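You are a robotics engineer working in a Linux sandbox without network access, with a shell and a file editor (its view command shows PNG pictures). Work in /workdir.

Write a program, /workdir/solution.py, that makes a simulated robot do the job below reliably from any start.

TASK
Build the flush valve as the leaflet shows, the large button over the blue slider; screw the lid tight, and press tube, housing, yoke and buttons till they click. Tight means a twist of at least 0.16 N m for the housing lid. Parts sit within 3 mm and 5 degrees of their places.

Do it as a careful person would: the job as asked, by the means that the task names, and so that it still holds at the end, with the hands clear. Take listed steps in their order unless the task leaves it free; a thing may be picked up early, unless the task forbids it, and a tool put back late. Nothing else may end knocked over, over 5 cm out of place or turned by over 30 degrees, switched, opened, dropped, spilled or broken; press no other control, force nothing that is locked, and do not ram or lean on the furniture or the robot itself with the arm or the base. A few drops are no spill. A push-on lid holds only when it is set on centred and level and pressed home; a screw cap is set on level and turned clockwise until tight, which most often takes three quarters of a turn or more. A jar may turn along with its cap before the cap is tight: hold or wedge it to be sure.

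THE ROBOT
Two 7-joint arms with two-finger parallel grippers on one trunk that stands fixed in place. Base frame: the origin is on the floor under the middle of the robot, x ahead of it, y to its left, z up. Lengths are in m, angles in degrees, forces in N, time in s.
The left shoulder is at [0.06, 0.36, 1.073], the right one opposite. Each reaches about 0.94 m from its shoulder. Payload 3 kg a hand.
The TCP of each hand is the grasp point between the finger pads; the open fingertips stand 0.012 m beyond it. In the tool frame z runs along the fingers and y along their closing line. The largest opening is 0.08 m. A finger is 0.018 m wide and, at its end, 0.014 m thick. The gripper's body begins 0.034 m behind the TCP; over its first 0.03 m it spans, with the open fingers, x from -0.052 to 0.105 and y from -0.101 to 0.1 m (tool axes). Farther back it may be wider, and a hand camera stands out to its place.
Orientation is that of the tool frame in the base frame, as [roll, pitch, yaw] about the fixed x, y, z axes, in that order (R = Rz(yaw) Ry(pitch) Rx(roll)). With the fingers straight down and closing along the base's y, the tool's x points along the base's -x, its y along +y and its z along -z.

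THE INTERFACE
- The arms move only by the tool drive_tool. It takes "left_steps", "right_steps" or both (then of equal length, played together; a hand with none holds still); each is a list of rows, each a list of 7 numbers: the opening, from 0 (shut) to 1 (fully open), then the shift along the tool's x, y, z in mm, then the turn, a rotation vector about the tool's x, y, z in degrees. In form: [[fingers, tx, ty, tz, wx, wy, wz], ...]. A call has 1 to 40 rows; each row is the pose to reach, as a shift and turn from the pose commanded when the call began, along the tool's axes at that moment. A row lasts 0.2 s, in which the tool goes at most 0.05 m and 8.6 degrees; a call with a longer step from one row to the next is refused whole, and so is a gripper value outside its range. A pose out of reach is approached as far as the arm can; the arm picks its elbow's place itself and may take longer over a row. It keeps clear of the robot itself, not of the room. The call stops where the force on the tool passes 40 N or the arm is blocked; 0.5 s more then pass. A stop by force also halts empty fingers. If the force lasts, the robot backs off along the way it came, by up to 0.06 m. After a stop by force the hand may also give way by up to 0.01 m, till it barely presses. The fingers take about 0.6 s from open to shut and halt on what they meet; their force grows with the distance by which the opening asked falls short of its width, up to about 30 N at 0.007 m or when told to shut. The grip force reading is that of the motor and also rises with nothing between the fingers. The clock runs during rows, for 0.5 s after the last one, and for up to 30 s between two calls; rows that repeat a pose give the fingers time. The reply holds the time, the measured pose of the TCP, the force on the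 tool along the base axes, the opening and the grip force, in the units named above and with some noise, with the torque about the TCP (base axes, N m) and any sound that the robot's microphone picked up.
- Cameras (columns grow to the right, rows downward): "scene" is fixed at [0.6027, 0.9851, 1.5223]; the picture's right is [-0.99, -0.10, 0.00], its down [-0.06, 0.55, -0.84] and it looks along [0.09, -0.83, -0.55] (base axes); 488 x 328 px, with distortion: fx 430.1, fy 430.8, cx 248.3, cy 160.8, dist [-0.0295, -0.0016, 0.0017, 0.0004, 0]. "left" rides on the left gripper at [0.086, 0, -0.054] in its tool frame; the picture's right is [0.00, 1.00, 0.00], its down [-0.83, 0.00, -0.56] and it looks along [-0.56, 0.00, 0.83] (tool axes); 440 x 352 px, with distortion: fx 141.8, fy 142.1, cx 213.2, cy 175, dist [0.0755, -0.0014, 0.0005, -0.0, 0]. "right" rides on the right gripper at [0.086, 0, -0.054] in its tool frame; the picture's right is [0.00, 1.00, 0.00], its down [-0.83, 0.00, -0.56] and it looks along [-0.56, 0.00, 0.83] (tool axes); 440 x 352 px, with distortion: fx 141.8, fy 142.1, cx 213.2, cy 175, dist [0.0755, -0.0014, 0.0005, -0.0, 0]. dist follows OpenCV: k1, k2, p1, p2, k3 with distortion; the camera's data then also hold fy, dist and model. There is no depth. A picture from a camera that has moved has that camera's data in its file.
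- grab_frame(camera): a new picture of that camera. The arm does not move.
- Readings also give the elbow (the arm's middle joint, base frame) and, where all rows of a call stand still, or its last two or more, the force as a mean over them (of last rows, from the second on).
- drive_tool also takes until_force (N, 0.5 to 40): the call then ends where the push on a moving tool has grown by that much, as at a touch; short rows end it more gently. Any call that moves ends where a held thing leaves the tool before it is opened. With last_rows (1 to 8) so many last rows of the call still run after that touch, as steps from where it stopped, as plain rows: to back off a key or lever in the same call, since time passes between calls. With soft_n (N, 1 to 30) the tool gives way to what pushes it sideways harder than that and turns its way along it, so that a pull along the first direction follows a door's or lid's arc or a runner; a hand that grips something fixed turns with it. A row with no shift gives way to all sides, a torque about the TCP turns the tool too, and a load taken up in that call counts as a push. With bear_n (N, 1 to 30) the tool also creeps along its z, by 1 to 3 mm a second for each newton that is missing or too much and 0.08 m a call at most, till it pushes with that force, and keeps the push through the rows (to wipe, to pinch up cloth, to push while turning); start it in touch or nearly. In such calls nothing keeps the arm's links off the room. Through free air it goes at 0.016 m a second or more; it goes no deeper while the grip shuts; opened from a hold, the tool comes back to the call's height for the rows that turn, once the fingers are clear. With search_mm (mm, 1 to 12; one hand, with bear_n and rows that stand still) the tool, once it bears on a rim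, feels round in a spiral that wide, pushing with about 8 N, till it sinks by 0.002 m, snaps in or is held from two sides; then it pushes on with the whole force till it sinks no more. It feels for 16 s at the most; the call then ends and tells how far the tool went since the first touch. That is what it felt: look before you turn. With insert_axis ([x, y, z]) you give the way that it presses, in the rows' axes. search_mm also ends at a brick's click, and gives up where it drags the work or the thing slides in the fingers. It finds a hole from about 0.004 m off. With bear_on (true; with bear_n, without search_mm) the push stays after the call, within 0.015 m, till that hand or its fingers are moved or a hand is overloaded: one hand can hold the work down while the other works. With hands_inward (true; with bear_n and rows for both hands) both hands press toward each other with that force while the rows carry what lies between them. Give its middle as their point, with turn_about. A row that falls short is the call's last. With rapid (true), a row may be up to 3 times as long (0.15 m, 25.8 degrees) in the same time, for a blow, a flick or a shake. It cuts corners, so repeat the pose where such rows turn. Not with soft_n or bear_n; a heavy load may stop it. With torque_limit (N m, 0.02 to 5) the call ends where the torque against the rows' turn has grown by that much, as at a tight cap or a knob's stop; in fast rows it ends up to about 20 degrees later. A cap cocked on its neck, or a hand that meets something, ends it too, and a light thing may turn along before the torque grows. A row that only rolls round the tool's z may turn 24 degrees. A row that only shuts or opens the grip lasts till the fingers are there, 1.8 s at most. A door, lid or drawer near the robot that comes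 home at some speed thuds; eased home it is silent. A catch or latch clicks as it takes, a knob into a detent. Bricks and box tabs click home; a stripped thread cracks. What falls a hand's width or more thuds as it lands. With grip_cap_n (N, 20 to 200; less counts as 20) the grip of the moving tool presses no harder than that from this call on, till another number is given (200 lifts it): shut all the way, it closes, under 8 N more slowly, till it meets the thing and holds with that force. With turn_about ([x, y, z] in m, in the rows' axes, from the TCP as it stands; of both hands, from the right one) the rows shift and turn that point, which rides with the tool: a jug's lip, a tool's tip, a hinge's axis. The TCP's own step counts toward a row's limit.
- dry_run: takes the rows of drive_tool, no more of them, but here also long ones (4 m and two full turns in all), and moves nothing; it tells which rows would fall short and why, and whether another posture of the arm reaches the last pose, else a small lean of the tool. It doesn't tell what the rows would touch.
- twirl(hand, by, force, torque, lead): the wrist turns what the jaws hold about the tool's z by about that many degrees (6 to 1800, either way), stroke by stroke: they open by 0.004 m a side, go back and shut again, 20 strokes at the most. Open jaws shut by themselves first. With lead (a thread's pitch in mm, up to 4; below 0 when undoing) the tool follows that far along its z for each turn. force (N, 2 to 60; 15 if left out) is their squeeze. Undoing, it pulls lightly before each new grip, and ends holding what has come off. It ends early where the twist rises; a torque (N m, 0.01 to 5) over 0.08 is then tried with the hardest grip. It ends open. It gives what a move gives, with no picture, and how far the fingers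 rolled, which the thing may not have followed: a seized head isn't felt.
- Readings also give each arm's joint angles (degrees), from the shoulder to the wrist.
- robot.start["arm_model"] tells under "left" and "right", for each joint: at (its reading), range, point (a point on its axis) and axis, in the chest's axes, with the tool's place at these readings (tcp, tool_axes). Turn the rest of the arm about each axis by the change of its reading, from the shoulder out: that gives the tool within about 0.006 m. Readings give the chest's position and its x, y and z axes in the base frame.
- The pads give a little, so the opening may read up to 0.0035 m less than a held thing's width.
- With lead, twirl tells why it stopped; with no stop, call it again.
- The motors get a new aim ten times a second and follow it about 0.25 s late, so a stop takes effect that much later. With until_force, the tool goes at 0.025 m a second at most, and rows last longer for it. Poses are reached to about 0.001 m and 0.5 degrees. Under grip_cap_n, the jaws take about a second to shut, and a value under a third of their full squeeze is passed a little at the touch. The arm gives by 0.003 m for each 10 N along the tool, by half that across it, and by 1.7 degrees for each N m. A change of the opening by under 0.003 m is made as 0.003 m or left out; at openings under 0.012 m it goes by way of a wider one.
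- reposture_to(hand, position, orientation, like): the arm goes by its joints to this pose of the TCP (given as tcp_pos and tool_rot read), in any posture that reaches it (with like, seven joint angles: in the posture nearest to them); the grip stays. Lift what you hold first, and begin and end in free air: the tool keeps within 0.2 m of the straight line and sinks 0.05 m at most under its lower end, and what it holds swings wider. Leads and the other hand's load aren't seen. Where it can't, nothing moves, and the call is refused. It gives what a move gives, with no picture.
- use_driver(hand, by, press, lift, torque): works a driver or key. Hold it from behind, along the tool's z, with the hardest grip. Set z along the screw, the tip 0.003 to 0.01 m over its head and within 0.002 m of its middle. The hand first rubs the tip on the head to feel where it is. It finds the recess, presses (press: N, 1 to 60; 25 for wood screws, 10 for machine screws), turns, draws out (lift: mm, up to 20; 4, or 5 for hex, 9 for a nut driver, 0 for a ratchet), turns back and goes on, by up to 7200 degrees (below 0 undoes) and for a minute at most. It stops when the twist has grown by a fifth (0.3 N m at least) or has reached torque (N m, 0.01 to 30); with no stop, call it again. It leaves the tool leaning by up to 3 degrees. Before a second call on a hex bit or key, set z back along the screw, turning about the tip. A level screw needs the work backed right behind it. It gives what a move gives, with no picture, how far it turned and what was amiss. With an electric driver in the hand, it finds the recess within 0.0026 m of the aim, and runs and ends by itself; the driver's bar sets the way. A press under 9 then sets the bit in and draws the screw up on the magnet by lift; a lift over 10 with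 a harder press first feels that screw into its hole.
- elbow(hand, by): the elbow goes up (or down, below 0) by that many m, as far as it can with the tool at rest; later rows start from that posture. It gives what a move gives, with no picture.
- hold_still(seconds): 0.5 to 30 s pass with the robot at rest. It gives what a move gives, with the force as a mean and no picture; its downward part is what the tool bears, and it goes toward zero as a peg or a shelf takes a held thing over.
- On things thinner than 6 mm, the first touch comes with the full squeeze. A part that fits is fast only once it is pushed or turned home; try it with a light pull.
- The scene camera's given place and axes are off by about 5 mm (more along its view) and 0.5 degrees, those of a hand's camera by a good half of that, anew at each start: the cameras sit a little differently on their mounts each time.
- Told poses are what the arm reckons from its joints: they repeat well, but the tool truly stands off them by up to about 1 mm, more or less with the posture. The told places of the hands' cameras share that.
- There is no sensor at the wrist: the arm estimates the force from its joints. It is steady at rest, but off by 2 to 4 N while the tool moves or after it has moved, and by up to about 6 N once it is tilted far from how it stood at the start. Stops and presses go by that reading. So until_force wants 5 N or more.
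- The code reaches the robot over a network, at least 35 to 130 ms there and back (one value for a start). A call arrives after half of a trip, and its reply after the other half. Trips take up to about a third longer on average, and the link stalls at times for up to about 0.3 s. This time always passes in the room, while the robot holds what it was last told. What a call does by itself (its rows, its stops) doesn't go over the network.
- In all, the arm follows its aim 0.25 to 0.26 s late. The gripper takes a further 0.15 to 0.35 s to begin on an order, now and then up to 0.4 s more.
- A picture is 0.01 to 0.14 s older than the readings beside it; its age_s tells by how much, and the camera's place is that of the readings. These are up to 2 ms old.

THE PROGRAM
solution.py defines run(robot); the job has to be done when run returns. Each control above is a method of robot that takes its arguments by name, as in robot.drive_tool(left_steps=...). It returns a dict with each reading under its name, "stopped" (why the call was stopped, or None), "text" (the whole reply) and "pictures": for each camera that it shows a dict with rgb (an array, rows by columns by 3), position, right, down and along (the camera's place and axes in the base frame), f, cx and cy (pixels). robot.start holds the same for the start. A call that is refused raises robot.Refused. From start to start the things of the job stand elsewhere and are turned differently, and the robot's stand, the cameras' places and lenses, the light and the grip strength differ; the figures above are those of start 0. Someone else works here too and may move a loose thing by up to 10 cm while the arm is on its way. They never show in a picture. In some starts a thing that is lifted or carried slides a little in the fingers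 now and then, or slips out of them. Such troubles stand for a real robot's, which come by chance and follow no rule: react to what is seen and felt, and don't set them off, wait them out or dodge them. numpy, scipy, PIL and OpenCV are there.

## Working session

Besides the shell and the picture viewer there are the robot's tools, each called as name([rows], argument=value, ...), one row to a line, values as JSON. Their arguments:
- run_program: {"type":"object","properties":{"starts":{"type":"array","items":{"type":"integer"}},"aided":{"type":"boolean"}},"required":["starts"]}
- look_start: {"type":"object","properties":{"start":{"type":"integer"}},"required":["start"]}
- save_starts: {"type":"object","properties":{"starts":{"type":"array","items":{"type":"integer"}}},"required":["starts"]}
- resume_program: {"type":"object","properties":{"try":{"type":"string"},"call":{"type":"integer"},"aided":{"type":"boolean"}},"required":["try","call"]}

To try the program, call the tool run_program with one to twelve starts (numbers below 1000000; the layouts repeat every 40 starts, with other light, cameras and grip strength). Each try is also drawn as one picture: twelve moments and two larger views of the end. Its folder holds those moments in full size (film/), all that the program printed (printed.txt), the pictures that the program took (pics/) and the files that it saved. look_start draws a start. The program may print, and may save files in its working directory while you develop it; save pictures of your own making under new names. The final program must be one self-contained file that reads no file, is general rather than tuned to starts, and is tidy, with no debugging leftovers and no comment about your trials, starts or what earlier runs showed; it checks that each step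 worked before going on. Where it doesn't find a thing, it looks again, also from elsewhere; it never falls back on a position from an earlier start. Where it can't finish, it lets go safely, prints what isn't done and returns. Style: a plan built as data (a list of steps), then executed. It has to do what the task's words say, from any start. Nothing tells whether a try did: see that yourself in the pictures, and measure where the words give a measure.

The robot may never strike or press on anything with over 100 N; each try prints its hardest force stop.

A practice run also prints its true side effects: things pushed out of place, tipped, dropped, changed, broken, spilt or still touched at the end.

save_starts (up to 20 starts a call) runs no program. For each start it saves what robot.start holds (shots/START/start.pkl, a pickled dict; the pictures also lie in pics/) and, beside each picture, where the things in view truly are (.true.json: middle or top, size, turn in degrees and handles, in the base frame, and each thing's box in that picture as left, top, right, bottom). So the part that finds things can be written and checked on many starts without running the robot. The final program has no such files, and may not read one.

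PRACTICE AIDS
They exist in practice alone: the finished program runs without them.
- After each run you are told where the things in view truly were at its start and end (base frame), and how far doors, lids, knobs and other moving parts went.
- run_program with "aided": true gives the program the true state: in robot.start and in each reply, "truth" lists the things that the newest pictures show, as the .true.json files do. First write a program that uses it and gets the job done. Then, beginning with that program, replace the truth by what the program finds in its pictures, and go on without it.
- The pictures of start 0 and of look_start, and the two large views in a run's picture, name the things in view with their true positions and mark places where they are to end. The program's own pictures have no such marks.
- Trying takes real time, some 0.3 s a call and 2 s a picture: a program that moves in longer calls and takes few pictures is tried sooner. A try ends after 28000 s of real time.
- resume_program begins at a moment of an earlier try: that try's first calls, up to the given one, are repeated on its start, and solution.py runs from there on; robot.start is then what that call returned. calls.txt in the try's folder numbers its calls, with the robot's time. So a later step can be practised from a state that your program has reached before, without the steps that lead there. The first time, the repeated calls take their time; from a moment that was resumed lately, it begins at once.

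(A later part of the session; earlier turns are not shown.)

```bash
cd /workdir; cat src/d_find.py src/e_fit.py
```

```text
# ---------------------------------------------------------------- finding things

class Survey:
    """Several pictures merged into maps of the table, one for each height and stuff."""
    CELL = 2 * MM

    def __init__(self, views, low=(0.46, -0.66), high=(1.12, 0.5)):
        self.views, self.layers = views, {}
        self.grid = np.stack(np.meshgrid(*(np.arange(a, b, self.CELL) for a, b in zip(low, high)), [0]), -1)[:, :, 0]

    def layer(self, stuff, level):
        """The share of the pictures that show this stuff at each place, level cells above the table."""
        if level not in self.layers:
            points = self.grid + Z * (TABLE + level * self.CELL)
            sums = dict.fromkeys(self.views[0].shares, 0)
            for view in self.views:
                pixels = view.project(points)
                weight = np.float32(np.maximum(unit(view.eye - points)[..., 2], 0) ** 4)
                for name, share in view.shares.items():
                    sums[name] = sums[name] + weight * view.sample(share, pixels)
            self.layers[level] = {name: (total / (sums["hand"] + 0.01)) ** 2 for name, total in sums.items()}
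        return self.layers[level][stuff]

    def match(self, body):
        """How well each place looks like the top of a body (given at the origin), with nothing of its kind around it."""
        reach = int(np.abs(body.points()[:, :2]).max() / self.CELL) + 6
        across = np.arange(-reach, reach + 1) * self.CELL
        origins = np.stack(np.meshgrid(across, across, [TABLE + 1]), -1).reshape(-1, 3)
        far, stuff, _, item = (values.reshape(len(across), -1) for values in
                               cast(body.scene(), origins, np.tile(-Z, (len(origins), 1))))
        level, solid = 2 * np.round((1 - far) / self.CELL / 2).astype(int), item >= 0
        main = np.bincount(stuff[solid]).argmax()
        gap, nearest = ndimage.distance_transform_edt(~ndimage.binary_fill_holes(solid), return_indices=True)

        def share(kind, mask, levels=level):
            return sum(cv2.filter2D(self.layer(STUFFS[kind], height), -1, np.float32(mask & (levels == height)))
                       for height in np.unique(levels[mask])) / mask.sum()

        score = share(main, solid & (stuff == main))
        for kind in set(stuff[solid]) - {main}:
            score *= 0.7 + 0.3 * share(kind, solid & (stuff == kind))
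        return score - share(main, (gap > 1) & (gap < 5), level[tuple(nearest)])

    def find(self, parts, poses, room):
        """The best (score, body) for parts that lie like one of poses, at a place that the room leaves free."""
        free = room.height(self.grid) <= TABLE
        best = (-np.inf, None)
        for pose in poses:
            score = np.where(free, self.match(Body(parts, pose)), -1)
            cell = np.unravel_index(score.argmax(), score.shape)
            if score[cell] > best[0]:
                best = (score[cell], Body(parts, frame(self.grid[cell]) @ pose))
        return best


# ---------------------------------------------------------------- measuring by edges

MOUNT = (0.003, 0.003, 0.005, 0.008, 0.008, 0.008)


@dataclass
class Gauge:
    """A body to be measured. slack: how far it may shift (mm) along and turn (degrees) about the axes of pivot."""
    body: Body
    slack: tuple = (10, 10, 0, 0, 0, 10)
    pivot: np.ndarray = None
    support: dict = field(default_factory=dict)
    score: float = 0.0

    def __post_init__(self):
        self.slack = np.multiply(self.slack, [MM] * 3 + [np.radians(1)] * 3)
        self.pivot = frame(self.body.pose[:3, 3]) if self.pivot is None else self.pivot


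def visible_edges(view, solids, pose, scene):
    """Edge points of a part that the view shows, their normals in the picture and the colour step to expect."""
    away = np.linalg.norm(apply(pose, Z * solids[-1].z[1]) - view.eye)
    step = np.clip(2.5 * away / view.focus[0], 1.5 * MM, 4 * MM)
    outlines = [solid.outline(apply(inverse(pose), view.eye), step) for solid in solids]
    points = apply(pose, np.concatenate([each[0] for each in outlines]))
    along = np.concatenate([each[1] for each in outlines]) @ pose[:3, :3].T
    pixels = view.project(points)
    keep = view.inside(pixels, 4)
    offset = points[keep] - view.eye
    keep[keep] = cast(scene, view.eye, unit(offset))[0] > np.linalg.norm(offset, axis=1) - 0.3 * MM
    if not keep.any():
        return None
    points, pixels = points[keep], pixels[keep]
    tangent = view.project(points + along[keep] * step) - pixels
    normal = unit(tangent)[:, ::-1] * (1, -1)
    _, stuff, face, _ = (values.reshape(2, -1) for values in
                         cast(scene, view.eye, view.rays(pixels + normal * [[[0.7]], [[-0.7]]])))
    colour = opponent([COLOURS[name] for name in STUFFS])[stuff] * FACE_SHADES[face][..., None]
    change = colour[0] - colour[1]
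    mirror = ((stuff == STUFF["chrome"]) & (face > 0)).any(0)
    vague = (stuff[0] == stuff[1]) & ((face[0] == 2) == (face[1] == 2)) | mirror
    change[vague | (np.linalg.norm(change, axis=1) < 0.15)] = 0
    weight = np.minimum(np.linalg.norm(tangent, axis=1) / 2, 1) * np.where(vague, 0.5, 1) * np.where(mirror, 0.5, 1)
    keep = (stuff != STUFF["hand"]).all(0)
    return tuple(each[keep] for each in (points, normal, unit(change), weight)) if keep.any() else None


def seek_edges(view, points, normal, change, reach):
    """How far off, in pixels along the normals, the picture shows these edges, and how clearly (0 to 1)."""
    steps = np.arange(-reach - 1, reach + 1.01, 0.25)
    line = view.project(points)[:, None] + normal[:, None] * steps[:, None]
    side = (normal[:, ::-1] * (1, -1))[:, None]
    profile = sum(view.sample(view.colours, line + k * side, cv2.INTER_CUBIC) for k in (-0.8, 0, 0.8)) / 3
    slope, steps = profile[:, 4:] - profile[:, :-4], steps[2:-2]
    strength = np.where(change.any(1)[:, None], np.einsum("nsc,nc->ns", slope, change), np.linalg.norm(slope, axis=2))
    before, here, after = strength[:, :-2], strength[:, 1:-1], strength[:, 2:]
    peaks = np.where((here >= before) & (here > after), np.maximum(here, 0), 0)
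    pick = np.arange(len(points)), (np.sqrt(peaks) * np.exp(-(steps[1:-1] / reach) ** 2)).argmax(1)
    bend = np.minimum(before[pick] - 2 * here[pick] + after[pick], -1e-9)
    offset = steps[1:-1][pick[1]] + 0.25 * np.clip((before[pick] - after[pick]) / bend / 2, -1, 1)
    return offset, np.clip((peaks[pick] - 0.02) / 0.1, 0, 1)


def near_sight(view, pose, scene):
    """The items of a scene that may stand before or right behind a part at pose."""
    way = unit(pose[:3, 3] - view.eye)
    return [item for item in scene if np.linalg.norm(np.cross(item[1][:3, 3] - view.eye, way)) < 0.13]


def edge_equations(views, gauges, others, cameras, reach):
    """Rows of: how an edge point moves with each unknown, how far off it is, and its weight. Sets the supports."""
    scene = [item for gauge in gauges for item in gauge.body.scene()] + list(others)
    rows = [np.zeros((0, 6 * (len(gauges) + len(cameras)) + 2))]
    for index, gauge in enumerate(gauges):
        counts = np.zeros((len(gauge.body.parts), 2)) + (0, 3)
        for count, (solids, pose) in zip(counts, gauge.body.scene()):
            for view in views:
                edges = visible_edges(view, solids, pose, [*near_sight(view, pose, scene), view.hand])
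                if edges is None:
                    continue
                points, normal, change, weight = edges
                offset, clear = seek_edges(view, points, normal, change, reach)
                count += weight @ ((np.abs(offset) < 0.9) & (clear > 0.2)), weight.sum()
                flow = (view.project(points + np.eye(3)[:, None] * 1e-5) - view.project(points)) * 1e5
                pull = np.einsum("knc,nc->nk", flow, normal)
                slopes = np.zeros((len(points), len(gauges) + len(cameras), 2, 3))
                slopes[:, index] = np.stack([pull, np.cross(points - gauge.pivot[:3, 3], pull)], 1) @ gauge.pivot[:3, :3]
                if cameras:
                    slopes[:, len(gauges) + cameras.index(view.camera)] = \
                        -np.stack([pull, np.cross(points - view.eye, pull)], 1) @ view.pose[:3, :3]
                rows.append(np.column_stack([slopes.reshape(len(points), -1), offset, weight * clear]))
        gauge.support = dict(zip(gauge.body.parts, counts[:, 0] / counts[:, 1]))
        gauge.score = counts[:, 0].sum() / counts[:, 1].sum()
    return np.concatenate(rows)


def fit(views, gauges, others=(), calibrate=False, reaches=(5, 4, 3, 2, 2, 1.5, 1.5)):
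    """Move the bodies, and if asked the cameras on their mounts, till the edges lie where the views show them.

    Each gauge is left with the share of the visible edges that were found: support by parts, score in all."""
    cameras = list(dict.fromkeys(view.camera for view in views)) if calibrate else []
    slack = np.ravel([gauge.slack for gauge in gauges] + [MOUNT] * len(cameras))
    prior = block_diag(np.eye(6 * len(gauges)), *(camera.certainty for camera in cameras))
    moved = np.zeros(len(slack))
    for reach in reaches:
        rows = edge_equations(views, gauges, others, cameras, reach)
        slopes, offset, weight, step = rows[:, :-2] * slack, rows[:, -2], rows[:, -1], np.zeros(len(slack))
        for scale in (reach / 2, reach / 3, reach / 4, reach / 4):
            weighted = slopes.T * weight / (1 + ((offset - slopes @ step) / scale) ** 2)
            doubt = np.linalg.inv(weighted @ slopes + prior)
            step = doubt @ (weighted @ offset - prior @ moved)
        moved += step
        changes = [frame(slide) @ spin(np.degrees(twist)) for slide, twist in (step * slack).reshape(-1, 2, 3)]
        for gauge, change in zip(gauges, changes):
            gauge.body.pose = gauge.pivot @ change @ inverse(gauge.pivot) @ gauge.body.pose
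            gauge.pivot = gauge.pivot @ frame(change[:3, 3])
        for camera, change in zip(cameras, changes[len(gauges):]):
            camera.error = camera.error @ change
    for index, camera in enumerate(cameras, len(gauges)):
        camera.certainty = 0.7 * np.linalg.inv(doubt[6 * index:6 * index + 6, 6 * index:6 * index + 6])
```

```bash
cd /workdir; cat src/f_arm.py src/g_plan.py
```

```text
# ---------------------------------------------------------------- room to move

class Room:
    """Height maps of some bodies, grown by several margins."""
    CELL, CORNER, SIZE = 2 * MM, np.array([0.2, -0.8]), np.array([550, 750])
    MARGINS = np.array([0, 4, 8, 14]) * MM

    def __init__(self, bodies):
        heights = np.zeros(self.SIZE[::-1], np.float32)
        outlines = [apply(pose, solid.points) for body in bodies for solids, pose in body.scene() for solid in solids]
        for points in sorted(outlines, key=lambda each: each[:, 2].max()):
            cv2.fillConvexPoly(heights, cv2.convexHull(self.cells(points)), float(points[:, 2].max()))
        sides = 2 * np.round(self.MARGINS / self.CELL).astype(int) + 1
        self.grown = [cv2.dilate(heights, cv2.getStructuringElement(cv2.MORPH_ELLIPSE, (side, side))) + margin
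                      for side, margin in zip(sides, self.MARGINS)]

    def cells(self, points):
        return np.clip(np.round((points[..., :2] - self.CORNER) / self.CELL), 0, self.SIZE - 1).astype(np.int32)

    def height(self, points):
        cells = self.cells(points)
        return self.grown[0][cells[..., 1], cells[..., 0]]

    def tightness(self, points):
        """How many of the margins the points reach into: 0 in free air, 4 in touch with a body or the table."""
        if points[:, 2].min() < TABLE + MM:
            return len(self.MARGINS)
        columns, rows = self.cells(points).T
        return sum(bool((heights[rows, columns] > points[:, 2]).any()) for heights in self.grown)


def block(xs, ys, zs):
    """Points on the faces of a box that is given in mm."""
    lines = [np.linspace(*ends, int((ends[1] - ends[0]) / step) + 2) for ends, step in zip((xs, ys, zs), (5, 5, 9))]
    grid = np.stack(np.meshgrid(*lines, indexing="ij"), -1)
    return np.concatenate([face.reshape(-1, 3) for face in (grid[[0, -1]], grid[:, [0, -1]], grid[:, :, -1])]) * MM


GRIPPER = np.concatenate([block((-26, 26), (-104, 104), (-60, -34)), block((-32, 32), (-104, 104), (-126, -60)),
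                          block((-53, -27), (-17, 17), (-85, -45)), block((72, 111), (-16, 16), (-88, -49)),
                          block((30, 100), (-16, 16), (-110, -75)), block((-46, 46), (-46, 90), (-157, -110))])
FINGER = np.concatenate([block((-9, 9), (0, 15), (0, 12)), block((-10, 10), (0, 20), (-14, 0)),
                         block((-11, 11), (0, 27), (-34, -14))])
WRIST = block((-50, 140), (-70, 70), (-160, -157))


# ---------------------------------------------------------------- the arms

class Mishap(Exception):
    """Something went otherwise than planned."""


class Hand:
    """One arm with its gripper and camera. load is the body that it holds, with its pose in the tool frame."""
    WIDEST, SWING = 0.08, 148

    def __init__(self, robot, side):
        self.robot, self.side, self.camera = robot, side, Camera()
        self.sign = 1 if side == "left" else -1
        self.shoulder = np.add(robot.start["chest position"], robot.start["arm_model"][side]["point"][0])
        self.opening, self.load, self.clicks = self.WIDEST, None, 0
        self.read(robot.start)

    def read(self, reply):
        axes = Rotation.from_euler("xyz", reply[f"{self.side}_tool_rot"], degrees=True).as_matrix()
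        self.pose, self.width = frame(reply[f"{self.side}_tcp_pos"], axes), reply[f"{self.side}_grip_width"]
        self.joints, self.stopped = reply[f"{self.side}_joint angles"], reply["stopped"]
        self.clicks += sum(line.count("snap") for line in reply["text"].splitlines() if line.startswith("heard"))

    def carried(self):
        return Body(self.load.parts, self.pose @ self.load.pose)

    def look(self):
        picture = self.robot.grab_frame(camera=self.side)["pictures"][self.side]
        return View(picture, self.camera, self.pose, self.width, self.carried().scene() if self.load else ())

    def stretch(self, pose):
        """From the shoulder to the wrist."""
        return apply(pose, -0.207 * Z) - self.shoulder

    def mid_heading(self, pose):
        """The heading that puts the last joint in the middle of its range."""
        x, y, _ = self.stretch(pose)
        return np.degrees(np.arctan2(y, x)) - 45 * self.sign

    def swing(self, pose):
        return wrap(heading_of(pose) - self.mid_heading(pose))

    def spare_reach(self, pose):
        x, y, z = self.stretch(pose)
        return 0.712 - np.hypot(np.hypot(x, y) - 0.088, z)

    def reaches(self, pose):
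        return self.spare_reach(pose) > 0 and abs(self.swing(pose)) <= self.SWING

    def bulk(self, pose, opening):
        """Points on the gripper and the wrist, were the tool at pose."""
        finger = FINGER + Y * opening / 2
        back = -self.stretch(pose) @ pose[:3, :3]
        wrist = apply(spin(Z, np.degrees(np.arctan2(back[1], back[0]))), WRIST)
        return apply(pose, np.concatenate([GRIPPER, finger, finger * (1, -1, 1), wrist]))

    def route(self, start, goal, pace=0.04):
        """Poses a row apart from start to goal, turning the way that the last joint allows."""
        headings = [self.mid_heading(pose) + self.swing(pose) for pose in (start, goal)]
        tilts = [frame(axes=(spin(Z, -heading) @ pose)[:3, :3]) for heading, pose in zip(headings, (start, goal))]
        turn, tip = headings[1] - headings[0], turn_of(inverse(tilts[0]) @ tilts[1])
        count = int(max(distance(start, goal) / pace, (abs(turn) + np.linalg.norm(tip)) / 7.5)) + 1
        return [frame(start[:3, 3] + share * (goal - start)[:3, 3]) @ spin(Z, headings[0] + share * turn)
                @ tilts[0] @ spin(tip, share) for share in np.arange(1, count + 1) / count]

    def send(self, rows, **options):
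        rows = [[float(value) for value in (self.opening / self.WIDEST, *row)] for row in rows]
        self.read(self.robot.drive_tool(**{f"{self.side}_steps": rows}, **options))

    def drive(self, poses, **options):
        """Go through poses, in as many calls as it takes, unless a call is stopped."""
        while poses:
            steps = [inverse(self.pose) @ pose for pose in poses[:40]]
            rows = [np.concatenate([step[:3, 3] / MM, turn_of(step)]) for step in steps]
            rows = list(itertools.takewhile(lambda row: np.linalg.norm(row[3:]) < 130, rows))
            if distance(self.pose, poses[0]) > 0.049 or np.linalg.norm(turn_of(steps[0])) > 8.5:
                raise Mishap(f"the {self.side} arm fell behind on its way")
            self.send(rows, **options)
            poses = [] if self.stopped else poses[len(rows):]

    def go(self, *goals, pace=0.04):
        """Go straight from one goal to the next, and come to rest at the last."""
        legs = zip((self.pose, *goals), goals)
        self.drive([pose for start, goal in legs for pose in (*self.route(start, goal, pace), goal)] + [goals[-1]])
        if distance(self.pose, goals[-1]) > 3 * MM and not self.stopped:
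            self.drive(self.route(self.pose, goals[-1], pace) + [goals[-1]] * 2)
        if distance(self.pose, goals[-1]) > 6 * MM:
            raise Mishap(f"the {self.side} arm did not arrive ({self.stopped})")

    def aim(self, goal):
        """Go to a goal close by, and again if the tool ends beside it."""
        self.go(goal, pace=0.01)
        for _ in range(3):
            if np.linalg.norm((self.pose - goal)[:2, 3]) > 0.35 * MM:
                self.go(shift(-1.5 * MM, 4 * MM, 5 * MM) @ goal, goal, pace=0.01)

    def rise(self, by, pace=0.02):
        self.go(shift(z=by) @ self.pose, pace=pace)

    def lower(self, z, force, pace=2 * MM):
        """Go slowly down to a height, or till something bears the tool with that force."""
        goal = at_height(self.pose, z)
        while self.pose[2, 3] > z + MM:
            before = self.pose[2, 3]
            self.drive(self.route(self.pose, goal, pace), until_force=force)
            if self.pose[2, 3] > before - 1.5 * MM:
                break

    def search(self, force, width):
        """Feel round for a hole below the held part."""
        self.send([np.zeros(6)] * 6, bear_n=force, search_mm=width, insert_axis=(-self.pose[2, :3]).tolist())

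    def roll(self, by, pace=22, **options):
        """Turn about the tool's axis; seen from above, a positive turn is clockwise."""
        count = int(abs(by) / pace) + 1
        self.send([[0, 0, 0, 0, 0, by * min(row / count, 1)] for row in range(1, count + 3)], **options)

    def raise_elbow(self):
        """An elbow that has sunk to one side takes from the range of the last joint."""
        if abs(self.joints[6] + 45 - self.sign * self.swing(self.pose)) > 15:
            self.read(self.robot.elbow(hand=self.side, by=0.15))

    def grip(self, opening):
        self.opening = min(opening, self.WIDEST)
        self.send([np.zeros(6)])


# ---------------------------------------------------------------- what is where, and how to move it

@dataclass(frozen=True)
class Handling:
    """How a part is taken. Heights and widths are in mm, turns in degrees."""
    height: float           # of the TCP over the part's foot
    every: int = 90         # the jaws fit after each such turn about the part's axis
    alike: int = 180        # the part is the same after such a turn
    squeeze: float = 0      # the opening that holds it


@dataclass(frozen=True)
class Fitting:
    """Where a part goes. Lengths are in mm."""
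    part: str
    on: str                 # the part that it is placed by
    place: tuple            # x and z of its foot from the foot of that one
    mouth: float            # this far over its place it enters
    press: float = 0        # the force (N) that makes it click
    drop: float = 0         # this far over its place it is let go, to slide home on its guide

    @property
    def pose(self):
        return shift(self.place[0] * MM, 0, self.place[1] * MM)


@dataclass
class Move:
    """A way for a hand to bring a part to a target; hold is the part's pose in the tool frame."""
    cost: float
    hand: Hand
    hold: np.ndarray
    target: np.ndarray


ROUND = 15
HANDLING = {"seal": Handling(18.5, ROUND, ROUND, squeeze=25), "tube": Handling(79, ROUND, ROUND),
            "float": Handling(30, ROUND, ROUND), "housing": Handling(72, ROUND), "lid": Handling(15, ROUND, ROUND),
            "post": Handling(70, alike=90), "blue slider": Handling(24), "green slider": Handling(24),
            "yoke": Handling(17, 180, 360), "large button": Handling(22.5), "small button": Handling(22.5)}
LEANS = (0, -8, 8, -16, 16, -24, 24, -32, 32, -45, 45)
TIGHTNESS_COSTS = (0, 0.5, 2, 8, np.inf)
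DETOUR = 3
PLAY = 7 * MM


def handling_of(name):
    return HANDLING[kind_of(name)]


def is_round(name):
    return kind_of(name) in HANDLING and handling_of(name).alike == ROUND


def width_in(name, hold):
    """How wide a part is between the finger pads."""
    points = single(name, hold).points()
    between = (np.abs(points[:, 0]) < 10 * MM) & (points[:, 2] < 12 * MM)
    return 2 * np.abs(points[between, 1]).max() if between.any() else Hand.WIDEST


def cheapest(moves):
    return min((move for move in moves if move and move.cost < np.inf), key=lambda move: move.cost, default=None)


class Planner:
    """Weighs the ways in which a hand can move a part through a room. Targets are (extra cost, pose) pairs."""

    def __init__(self, hand, name, room):
        self.hand, self.name, self.room, self.known = hand, name, room, {}

    def crowding(self, tool, opening):
        key = tuple(np.round(np.append(tool, opening), 3))
            able = self.hand.reaches(tool) and tool[2, 2] < -0.65
            self.known[key] = TIGHTNESS_COSTS[self.room.tightness(self.hand.bulk(tool, opening))] if able else np.inf

    def grips(self, pose, lean):
        """Tool poses that take the part with level jaws."""
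        handling = handling_of(self.name)
        for turn in range(0, 360, handling.every):
            jaws = pose @ spin(Z, turn)
            if abs(jaws[2, 1]) < 0.2:
                tool = frame(apply(pose, Z * handling.height * MM)) @ pointing_down(heading_of(jaws), lean)
                yield shift(z=max(0, TABLE + 2 * MM - apply(tool, FINGER)[:, 2].min())) @ tool

    def placing(self, tool, hold, targets, cost=0.0):
        """The cheapest move with the part in hand."""
        opening, moves = width_in(self.name, hold) + PLAY, []
        for extra, target in targets:
            goal = target @ inverse(hold)
            turn = abs(self.hand.swing(goal) - self.hand.swing(tool))
            moves.append(Move(cost + extra + self.crowding(goal, opening) / 8 + turn / 360, self.hand, hold, target))
        return cheapest(moves)

    def moving(self, pose, targets):
        """The cheapest move of the part from pose."""
        best = None
        for lean in LEANS:
            for tool in self.grips(pose, lean):
                hold, cost, limit = inverse(tool) @ pose, (abs(lean) / 16) ** 1.5, best.cost if best else np.inf
                width = width_in(self.name, hold)
                if cost < limit and width < Hand.WIDEST - PLAY:
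                    cost += self.crowding(tool, width + 2 * PLAY)
                    if cost < limit:
                        best = cheapest([best, self.placing(tool, hold, targets, cost)])
        return best


class Bench:
    """The bodies on the table."""

    def __init__(self):
        self.bodies = []

    def body_of(self, name):
        return next(body for body in self.bodies if name in body.parts)

    @property
    def valve(self):
        return self.body_of("seat")

    def pose_of(self, name):
        return self.body_of(name).place(name)

    def without(self, *names):
        return [Body({name: place for name, place in body.parts.items() if name not in names}, body.pose)
                for body in self.bodies]

    def detach(self, name):
        body = self.body_of(name)
        part = single(name, body.pose @ body.parts.pop(name))
        self.bodies = [each for each in self.bodies if each.parts]
        return part

    def attach(self, name, on, place):
        self.detach(name)
        self.valve.parts[name] = self.valve.parts[on] @ place

    def measure(self, views, gauges, **options):
        names = [name for gauge in gauges for name in gauge.body.parts]
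        fit(views, gauges, [item for body in self.without("leaflet", *names) for item in body.scene()], **options)

    def best_fit(self, views, gauges, **options):
        """Measure one body from several guesses; the gauge that ends best."""
        for gauge in gauges:
            self.measure(views, [gauge], **options)
        return max(gauges, key=lambda gauge: gauge.score)

    def targets(self, step):
        """Where a part may be let go on the valve."""
        alike, place = handling_of(step.part).alike, self.pose_of(step.on) @ step.pose @ shift(z=step.drop * MM)
        return [(float(turn == alike == 180), place @ spin(Z, turn)) for turn in range(0, 360, alike)]

    def free_spot(self, part, hands, also=()):
        """Targets on the table, near a part, with room all round and in reach of the hands."""
        room = Room([*self.without(*part.parts), *also])
        grid = np.stack(np.meshgrid(np.arange(0.4, 1, 0.01), np.arange(-0.7, 0.5, 0.01), [TABLE]), -1)[:, :, 0]
        low, tall = (ndimage.distance_transform_edt(room.height(grid) <= TABLE + height) * 0.01 for height in (0, 0.05))
        radius = np.linalg.norm(Body(part.parts, np.eye(4)).points()[:, :2], axis=1).max()
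        cost = (np.maximum(radius + 0.045 - low, 0) / 0.01 + np.maximum(0.125 - tall, 0) / 0.03
                + np.linalg.norm(grid - part.pose[:3, 3], axis=-1) / 0.3)
        for hand in hands:
            cost[np.linalg.norm((grid - hand.shoulder)[..., :2], axis=-1) > 0.78] = np.inf
        cost[(grid[..., 0] < 0.53 + radius) | (np.abs(grid[..., 1]) > 0.5) | (low < radius + 0.015)] = np.inf
        x, y, _ = grid[np.unravel_index(cost.argmin(), cost.shape)]
        return [(DETOUR + cost.min(), standing(x, y, yaw)) for yaw in range(0, 360, ROUND)]

    def move(self, hand, name, targets):
        return Planner(hand, name, Room(self.without(name))).moving(self.pose_of(name), targets)
```

```bash
cd /workdir; cat src/h_job.py; cat rec.py
```

```text
# ---------------------------------------------------------------- the job

class Lost(Mishap):
    """A part is not where it was thought to be."""

    def __init__(self, part):
        super().__init__(f"the {part} is not where it was")
        self.part = part


STAND = {"stand": np.eye(4), "tube": shift(-58 * MM, 0, 16 * MM),
         "post #1": shift(4 * MM, 0, 8 * MM), "post #2": shift(58 * MM, 0, 8 * MM)}
# What stands on the table, large things first, with the turns to try; 0 is square to the robot.
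LAYOUT = [({"leaflet foot": np.eye(4)}, range(-35, 36, 5)), (STAND, range(-180, 180, 6))] + [
    ({name: np.eye(4)}, turns) for name, turns in (
        ("seat", range(-45, 45, 10)), ("housing", range(-90, 90, 10)), ("yoke", range(-90, 90, 8)),
        ("lid", [0]), ("float", [0]), ("seal", [0]),
        ("blue slider", range(-90, 90, 15)), ("green slider", range(-90, 90, 15)),
        ("large button", range(-90, 90, 15)), ("small button", range(-90, 90, 15)))]
LOOKOUTS = {"left": [(0.70, 0.15)], "right": [(0.70, -0.10), (0.72, -0.33)]}
SEEN = 0.35
PITCH = 3 * MM


def on_table(body):
    return Gauge(body, (10, 10, 0, 0, 0, 0 if all(map(is_round, body.parts)) else 10))


def top_of(*bodies):
    return max(body.points()[:, 2].max() for body in bodies)


class Job:
    def __init__(self, robot):
        self.left, self.right, self.bench = Hand(robot, "left"), Hand(robot, "right"), Bench()

    # ---- getting about

    def travel(self, hand, goal):
        """Rise, go across clear of everything, and come down to goal."""
        room, start = Room(self.bench.bodies), hand.pose
        load = hand.load.points()[::2] if hand.load else np.zeros((0, 3))
        for z in np.arange(max(start[2, 3], goal[2, 3]), 1.2, 0.01):
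            up, over = at_height(start, z), at_height(goal, z)
            if z > 1.05 or not any(
                    room.tightness(np.vstack([hand.bulk(pose, max(hand.width, hand.opening)), apply(pose, load)]))
                    for pose in [up, *hand.route(up, over, 0.02)]):
                break
        hand.go(up, over, goal)

    def park(self, hand):
        goal = shift(0.63, 0.6 * hand.sign, 1.0) @ pointing_down(0)
        if distance(hand.pose, goal) > 0.01:
            self.travel(hand, goal)

    def use(self, hand):
        self.park(self.left if hand is self.right else self.right)
        hand.raise_elbow()
        return hand

    def circle(self, hand, x, y, z, count=3):
        """Pictures from all round, with the tool upright at this place or as near as it gets."""
        room, tool = Room(self.bench.bodies), shift(x, y, z) @ pointing_down(0)
        while hand.spare_reach(tool) < 0:
            tool = frame(-0.01 * unit(hand.stretch(tool) * (1, 1, 0))) @ tool
        while tool[2, 3] < 1.05 and any(room.tightness(hand.bulk(tool @ spin(Z, turn), hand.opening))
                                        for turn in range(0, 360, 15)):
            tool = shift(z=0.01) @ tool
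        turn = np.copysign(360 / count, hand.swing(hand.pose))
        self.travel(self.use(hand), tool @ spin(Z, hand.swing(tool) - turn * (count - 1) / 2))
        views = [hand.look()]
        for _ in range(count - 1):
            hand.roll(turn)
            views.append(hand.look())
        return views

    # ---- looking

    def sweep(self):
        views = [view for hand in (self.left, self.right) for x, y in LOOKOUTS[hand.side]
                 for view in self.circle(hand, x, y, 0.95, 4)]
        for view in views:
            view.camera.tables.append(view.table_colour())
        return views

    def refresh(self, name, views, **options):
        """Measure anew where the body stands that this part belongs to."""
        gauge = on_table(self.bench.body_of(name))
        self.bench.measure(views, [gauge], **options)
        if max(gauge.support.values()) < SEEN:
            raise Lost(name)

    def relocate(self, name):
        """Look for a part round its last place, then all over the table."""
        body = self.bench.body_of(name)
        near, room = body.pose[:2, 3], Room(self.bench.without(*body.parts))
        far = self.right.spare_reach(body.pose @ pointing_down(0)) < -0.1 and near[1] > 0 and not self.right.load
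        turns = [0] if all(map(is_round, body.parts)) else range(-180, 180, 10)
        for wide in (False, True):
            views = self.sweep() if wide else self.circle(self.left if far else self.right, *near, 0.97, 4)
            maps = Survey(views) if wide else Survey(views, near - 0.2, near + 0.2)
            score, found = maps.find(body.parts, [standing(0, 0, turn) for turn in turns], room)
            gauge = on_table(found)
            self.bench.measure(views, [gauge])
            if score > 0.25 and max(gauge.support.values()) > SEEN:
                body.pose = found.pose
                return
        raise Lost(name)

    def check_load(self, hand, view):
        """Measure how the part sits in the fingers."""
        name, = hand.load.parts
        if hand.width < 3 * MM:
            self.bench.bodies.append(hand.carried())
            hand.load = None
            raise Lost(name)
        gauge = Gauge(hand.carried(), (1, 0.2, 0.5, 0.2, 1, 0), hand.pose)
        self.bench.measure([view], [gauge], reaches=(3, 2, 1.5, 1.5))
        if not handling_of(name).squeeze:
            hand.load.pose = inverse(hand.pose) @ gauge.body.pose

    # ---- handling

    def take(self, name, move):
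        hand, planned = self.use(move.hand), self.bench.pose_of(name)
        width, squeeze = width_in(name, move.hold), handling_of(name).squeeze * MM
        hand.opening = min(width + 2 * PLAY, hand.WIDEST)
        tool = planned @ inverse(move.hold)
        for clearance in (0.08, 0.025):
            self.travel(hand, at_height(tool, top_of(single(name, planned)) + clearance))
            self.refresh(name, [hand.look()])
            if distance(self.bench.pose_of(name), planned) > 8 * MM:
                raise Mishap(f"the {name} has moved")
            tool = self.bench.pose_of(name) @ inverse(move.hold)
        hand.go(at_height(tool, hand.pose[2, 3]))
        hand.lower(tool[2, 3], 8, pace=4 * MM)
        if hand.pose[2, 3] > tool[2, 3] + 2.5 * MM:
            hand.rise(0.04)
            raise Mishap(f"the hand met something on its way down to the {name}")
        hand.grip(squeeze)
        if not squeeze and abs(hand.width - width) > 3.5 * MM:
            hand.grip(width + 2 * PLAY)
            hand.rise(0.04)
            raise Mishap(f"the {name} was not gripped as meant")
        off = inverse(hand.pose) @ tool
        hand.load = self.bench.detach(name)
        hand.load.pose = shift(off[0, 3], 0, off[2, 3]) @ spin(Y, turn_of(off)[1]) @ move.hold
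        self.check_load(hand, hand.look())
        hand.rise(0.03, pace=0.01)

    def release(self, hand):
        part = hand.carried()
        hand.grip(hand.width + PLAY + (PLAY if handling_of(*part.parts).squeeze else 0))
        hand.load = None
        self.bench.bodies.append(part)
        hand.rise(max(top_of(part) + 0.025 - hand.pose[2, 3], 0.02), pace=0.01)
        return part

    def set_down(self, hand, target):
        self.travel(hand, shift(z=0.02) @ target @ inverse(hand.load.pose))
        self.check_load(hand, hand.look())
        hand.lower(hand.pose[2, 3] + TABLE - hand.carried().points()[:, 2].min() - 2 * MM, 6)
        part = self.release(hand)
        part.pose = standing(*part.pose[:2, 3], yaw_of(part.pose))

    def way_aside(self, name, also=()):
        """The cheapest move of a part to a spot where the right hand takes it easily."""
        part = single(name, self.bench.pose_of(name))
        return cheapest(self.bench.move(hand, name, self.bench.free_spot(part, (hand, self.right), also))
                        for hand in (self.right, self.left))

    def fetch(self, step):
        """Get a part into the right hand, by way of a free spot if that is better."""
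        for _ in range(3):
            move = self.bench.move(self.right, step.part, self.bench.targets(step))
            aside = None if move and move.cost < DETOUR else self.way_aside(step.part)
            best = cheapest([move, aside])
            if not best:
                break
            self.take(step.part, best)
            if best is move:
                return
            self.set_down(best.hand, best.target)
        raise Mishap(f"there is no way to take the {step.part}")

    def insert(self, step):
        """Put the part that the right hand holds in its place."""
        hand, bench = self.right, self.bench
        move = Planner(hand, step.part, Room(bench.bodies)).placing(hand.pose, hand.load.pose, bench.targets(step))
        if not move:
            self.put_away(hand)
            raise Mishap(f"the {step.part} has to be taken anew")

        def goal(height):
            return shift(z=(height - step.drop) * MM) @ move.target @ inverse(hand.load.pose)

        self.travel(hand, goal(step.mouth + 8))
        view = hand.look()
        self.check_load(hand, view)
        gauge = on_table(Body(bench.valve.parts, bench.valve.pose))
        fit([view], [gauge], hand.carried().scene())
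        hand.aim(goal(step.mouth + 3))
        home = goal(step.drop)[2, 3]
        for width in (3, 5, 0):
            hand.lower(home - (0 if step.drop else 2 * MM), 7)
            if hand.pose[2, 3] < home + 2.5 * MM or not width:
                break
            hand.search(8, width)
        if hand.pose[2, 3] > home + 2.5 * MM:
            hand.go(at_height(hand.pose, goal(step.mouth + 8)[2, 3]), pace=0.01)
            raise Mishap(f"the {step.part} did not go in")
        if step.press:
            hand.lower(home - 0.025, step.press, pace=MM)
        self.release(hand)

    def put_away(self, hand):
        name, = hand.load.parts
        spots = self.bench.free_spot(hand.carried(), (hand, self.right))
        move = Planner(hand, name, Room(self.bench.bodies)).placing(hand.pose, hand.load.pose, spots)
        self.set_down(hand, move.target if move else standing(*spots[0][1][:2, 3], yaw_of(hand.carried().pose)))

    def verify(self, step):
        """See that the part sits in its place, and count it to the valve."""
        bench, name = self.bench, step.part
        valve, part, alike = bench.valve, bench.body_of(name), handling_of(name).alike
        place = step.pose @ spin(Z, alike * round(yaw_of(inverse(bench.pose_of(step.on)) @ part.pose) / alike))
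        part.pose = bench.pose_of(step.on) @ place
        views = self.circle(self.right, *valve.pose[:2, 3], top_of(valve, part) + 0.03)
        whole = Body({**valve.parts, name: valve.parts[step.on] @ place}, valve.pose)
        bench.measure(views, [on_table(whole)], reaches=(5, 4, 3, 2))
        valve.pose, part.pose = whole.pose, whole.place(name)
        gauge = Gauge(part, (2, 2, 2, 1, 1, 0 if is_round(name) else 3))
        bench.measure(views, [on_table(valve), gauge], calibrate=True, reaches=(3, 2, 1.5, 1.5))
        off = inverse(bench.pose_of(step.on) @ place) @ part.pose
        if gauge.support[name] < SEEN:
            raise Lost(name)
        if np.linalg.norm(off[:3, 3]) > 2.5 * MM or np.linalg.norm(turn_of(off)) > 8:
            raise Mishap(f"the {name} does not sit right")
        bench.attach(name, step.on, place @ standing(*off[:2, 3], yaw_of(off), 0))

    # ---- steps

    def survey(self):
        """Find everything on the table, and with that how the cameras sit on the hands."""
        views, bodies = self.sweep(), []
        maps = Survey(views)
        for parts, turns in LAYOUT:
            score, body = maps.find(dict(parts), [standing(0, 0, turn - 90) for turn in turns], Room(bodies))
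            if score < 0.2:
                raise Mishap(f"the {next(iter(parts))} was not found")
            bodies.append(single("leaflet", body.pose) if "leaflet foot" in parts else body)
        self.bench.bodies = bodies
        self.bench.measure(views, [on_table(body) for body in bodies[1:]], calibrate=True)

    def inspect(self):
        valve = self.bench.valve
        self.refresh("seat", self.circle(self.right, *valve.pose[:2, 3], top_of(valve) + 0.03), calibrate=True)

    def make_room(self, steps):
        """Set aside the parts that the growing valve would bar the way to."""
        future = copy.deepcopy(self.bench)
        for step in steps:
            move = future.move(self.right, step.part, future.targets(step))
            near = np.linalg.norm((future.pose_of(step.part) - future.valve.pose)[:2, 3]) < 0.17
            if near and "housing" in future.valve.parts and (not move or move.cost > DETOUR):
                aside = self.way_aside(step.part, [future.valve])
                if aside:
                    self.take(step.part, aside)
                    self.set_down(aside.hand, aside.target)
            future.attach(step.part, step.on, step.pose)

    def install(self, step):
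        if not self.right.load:
            self.fetch(step)
        self.insert(step)
        self.verify(step)

    def stroke(self, by, **options):
        """Take the lid anew and turn it clockwise under a push. Tells if the twist stopped that, and how far the valve turned along."""
        hand, valve = self.right, self.bench.valve
        hand.opening = opening = 2 * SHAPES["lid"][0].outer[0] + 2 * PLAY
        tool = frame(apply(valve.place("lid"), Z * 19 * MM)) @ pointing_down(0)
        hand.go(shift(z=0.03) @ frame(tool[:3, 3]) @ pointing_down(heading_of(hand.pose)))
        hand.roll(hand.swing(hand.pose) - by / 2)
        hand.raise_elbow()
        hand.go(tool @ spin(Z, hand.swing(tool) - by / 2), pace=0.01)
        hand.grip(0)
        if abs(hand.width - opening + 2 * PLAY) > 4 * MM:
            hand.grip(opening)
            hand.rise(0.04)
            raise Lost("lid")
        hand.send([np.zeros(6)] * 3, bear_n=options["bear_n"], bear_on=True)
        hand.roll(by, bear_on=True, **options)
        stopped, sunk = bool(hand.stopped), (by / 2 - hand.swing(hand.pose)) / 360 * PITCH
        hand.grip(opening)
        hand.rise(0.03)
        lowest = valve.parts["housing"] @ shift(z=SHAPES["housing"][0].z[1])
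        valve.parts["lid"] = at_height(lowest, max(lowest[2, 3], valve.parts["lid"][2, 3] - sunk))
        views, before = [hand.look()], yaw_of(valve.pose)
        self.refresh("seat", views)
        guesses = [on_table(Body(valve.parts, standing(*valve.pose[:2, 3], before + turn))) for turn in range(0, -170, -10)]
        valve.pose = self.bench.best_fit(views, guesses, reaches=(5, 3, 2, 1.5)).body.pose
        return stopped, wrap(before - yaw_of(valve.pose))

    def tighten(self):
        """Pressed down with 30 N the valve holds on the table up to about 0.3 N m: once it turns along, the lid is tight."""
        self.use(self.right)
        for _ in range(9):
            snug, spun = self.stroke(250, pace=8, bear_n=22, torque_limit=0.18)
            if (snug or spun > 20) and self.stroke(50, pace=4, bear_n=30)[1] > 28:
                return
        raise Mishap("the lid did not get tight")

    def attempt(self, action, *details):
        lost = None
        for _ in range(5):
            try:
                if lost:
                    self.relocate(lost)
                getattr(self, action)(*details)
                return True
            except Mishap as mishap:
                print(f"{action}: {mishap}")
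                lost = getattr(mishap, "part", None)
        return False

    def finish(self):
        for hand in (self.left, self.right):
            if hand.load:
                self.put_away(hand)
            self.park(hand)


FITTINGS = [
    Fitting("seal", "seat", (0, 34), mouth=9),
    Fitting("tube", "seal", (0, 4), mouth=11, press=26),
    Fitting("float", "tube", (0, 18), mouth=78, drop=18),
    Fitting("housing", "seat", (0, 34), mouth=100, press=30),
    Fitting("lid", "housing", (0, 87), mouth=13),
    Fitting("post #1", "housing", (-40.8, 30), mouth=14.5),
    Fitting("post #2", "housing", (40.8, 30), mouth=14.5),
    Fitting("blue slider", "housing", (-40.8, 44.5), mouth=65.5, drop=11),
    Fitting("green slider", "housing", (40.8, 44.5), mouth=65.5, drop=11),
    Fitting("yoke", "housing", (0, 102.5), mouth=7.5, press=25),
    Fitting("large button", "yoke", (-12.3, 16.5), mouth=8.3, press=20),
    Fitting("small button", "yoke", (17.8, 16.5), mouth=8.3, press=20),
]
PLAN = [("survey",), ("make_room", FITTINGS), ("inspect",),
        *(("install", step) for step in FITTINGS[:5]), ("tighten",), ("inspect",),
        *(("install", step) for step in FITTINGS[5:])]


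def run(robot):
    job = Job(robot)
    for index, step in enumerate(PLAN):
        if not job.attempt(*step):
            print("Not done:", ", ".join(getattr(each[-1], "part", each[0]) for each in PLAN[index:]))
            break
    job.finish()


# ================= development recorder (never part of the final program)
import pickle as _pk, traceback as _tb, time as _time
_LOG = open("trace.txt", "w"); _REC = {"calls": [], "fits": []}; _N = [0]; _TRUTH = {}
def _log(*a): print(*a, file=_LOG, flush=True)
_NAMES={'valve seat':'seat','valve seal':'seal','ring float':'float','guide post':'post','level slider':'slider','lift tube':'tube','valve housing':'housing','housing lid':'lid','button yoke':'yoke','large push button':'large button','small push button':'small button','post stand':'stand'}
def _r(v, k=1): return np.round(np.asarray(v, float), k).tolist()
class _Robot:
    def __init__(s, robot):
        s.r = robot; s.start = robot.start; s.Refused = robot.Refused
        _REC["start"] = {k: v for k, v in robot.start.items() if k != "pictures"}
    def __getattr__(s, name):
        def call(**kw):
            _N[0] += 1
            rep = getattr(s.r, name)(**kw)
            _REC["calls"].append((name, kw, {k: v for k, v in rep.items() if k != "pictures"}))
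            if rep.get("truth") and name == "grab_frame":
                _TRUTH.clear()
                for t in rep["truth"]: _TRUTH.setdefault(_NAMES.get(t["name"]), []).append(t)
            if name == "grab_frame":
                for p in rep["pictures"].values(): p["call"] = _N[0]
            else:
                h = kw.get("hand") or ("left" if "left_steps" in kw else "right"); rows = kw.get(h + "_steps", [[0]])
                heard = [l for l in rep["text"].split("\n") if l.startswith("heard") or "went since" in l]
                o = {k: v for k, v in kw.items() if not k.endswith("_steps") and k != "insert_axis"}
                _log(f"   #{_N[0]} t{rep['clock']:.0f} {h[0]} n{len(rows)} {o or ''} p{_r(rep[h+'_tcp_pos'],4)} F{rep[h+'_wrist_force']} Tz{rep[h+'_wrist_torque'][2]} w{rep[h+'_grip_width']} q7 {rep[h+'_joint angles'][6]:.0f} {heard or ''} {(rep['stopped'] or '')[:70]}")
            return rep
        return call
_view_init = View.__init__
def _vi(self, picture, camera, tool, width, load=()):
    _view_init(self, picture, camera, tool, width, load); self.meta = (picture["call"], tool, width)
View.__init__ = _vi
_fit = fit
def fit(views, gauges, others=(), **kw):
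    before = [g.body.pose.copy() for g in gauges]
    rec = dict(views=[(v.meta, v.camera.side, v.camera.error.copy(), v.camera.table, v.camera.certainty) for v in views], kw=kw,
               gauges=[(dict(g.body.parts), g.body.pose.copy(), g.slack, g.pivot.copy()) for g in gauges],
               others=[([k for k, s in SHAPES.items() if s is so][0], p) for so, p in others], truth={k: list(v) for k, v in _TRUTH.items()})
    _fit(views, gauges, others, **kw)
    rec["after"] = [(g.body.pose.copy(), dict(g.support)) for g in gauges]; _REC["fits"].append(rec)
    for g, b in zip(gauges, before) if not _QUIET else ():
        names = list(g.body.parts); n = names[-1]; P = g.body.place(n); d = inverse(b) @ g.body.pose; tr = ""
        ts = _TRUTH.get("slider" if "slider" in n else kind_of(n))
        if ts:
            c = apply(P, Z * SHAPES[kind_of(n)][-1].z[1] / 2); t = min(ts, key=lambda t: np.linalg.norm(c - t["centre"]))
            tr = f"err{_r((c - t['centre']) * 1000)} yaw{wrap(yaw_of(P) - t['yaw']):.0f} tilt{t['tilt']}"
        _log(f"  fit{len(_REC['fits'])-1} v{views[-1].meta[0]}x{len(views)} {names[0]}{'..' + n if len(names) > 1 else ''} at{_r(P[:3,3],4)} {yaw_of(P):.1f} moved{_r((g.body.pose - b)[:3,3]*1000)}{_r(turn_of(d))} sup{[round(float(x),2) for x in g.support.values()]} {tr}")
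    if kw.get("calibrate"): c = views[-1].camera; _log("  cam", _r(c.error[:3, 3] * 1000), _r(turn_of(c.error), 2))
_QUIET = []
_best = Bench.best_fit
def _bf(self, views, gauges, **kw):
    _QUIET.append(1); n = len(_REC["fits"])
    try: g = _best(self, views, gauges, **kw)
    finally: _QUIET.pop()
    P = g.body.pose
    _log(f"  best fit{n + [id(x) for x in gauges].index(id(g))} v{views[-1].meta[0]} {list(g.body.parts)[-1]} at{_r(P[:3,3],4)} {yaw_of(P):.1f} tilt{tilt_of(P):.0f} scores{[int(100*x.score) for x in gauges]}")
    return g
Bench.best_fit = _bf
def _wrap(name):
    f = getattr(Job, name)
    def g(self, *a, **k):
        d = [x.part if isinstance(x, Fitting) else x if isinstance(x, str) else f"{x.hand.side} cost {x.cost:.1f} lean {tilt_of(x.hold @ spin(Y,180)):.0f}" if isinstance(x, Move) else "" for x in a]
        _log(f"{name.upper()} {' '.join(d)} cpu{_time.process_time():.0f}")
        try: return f(self, *a, **k)
        except Mishap as e:
            if not getattr(e, "told", 0): _log("!!MISHAP", e); e.told = 1
            raise
    setattr(Job, name, g)
for _n in [n for n in "survey inspect make_room tighten stroke take set_down insert verify relocate put_away finish recover".split() if hasattr(Job, n)]: _wrap(_n)
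_hand_init = Hand.__init__
def _hi(self, robot, side): _hand_init(self, robot, side); self.camera.side = side
Hand.__init__ = _hi
_run = run
def run(robot):
    try: _run(_Robot(robot))
    except Exception: _log("!!CRASH", _tb.format_exc()); print(_tb.format_exc()[-600:])
    finally: _pk.dump(_REC, open("rec.pkl", "wb"))
```

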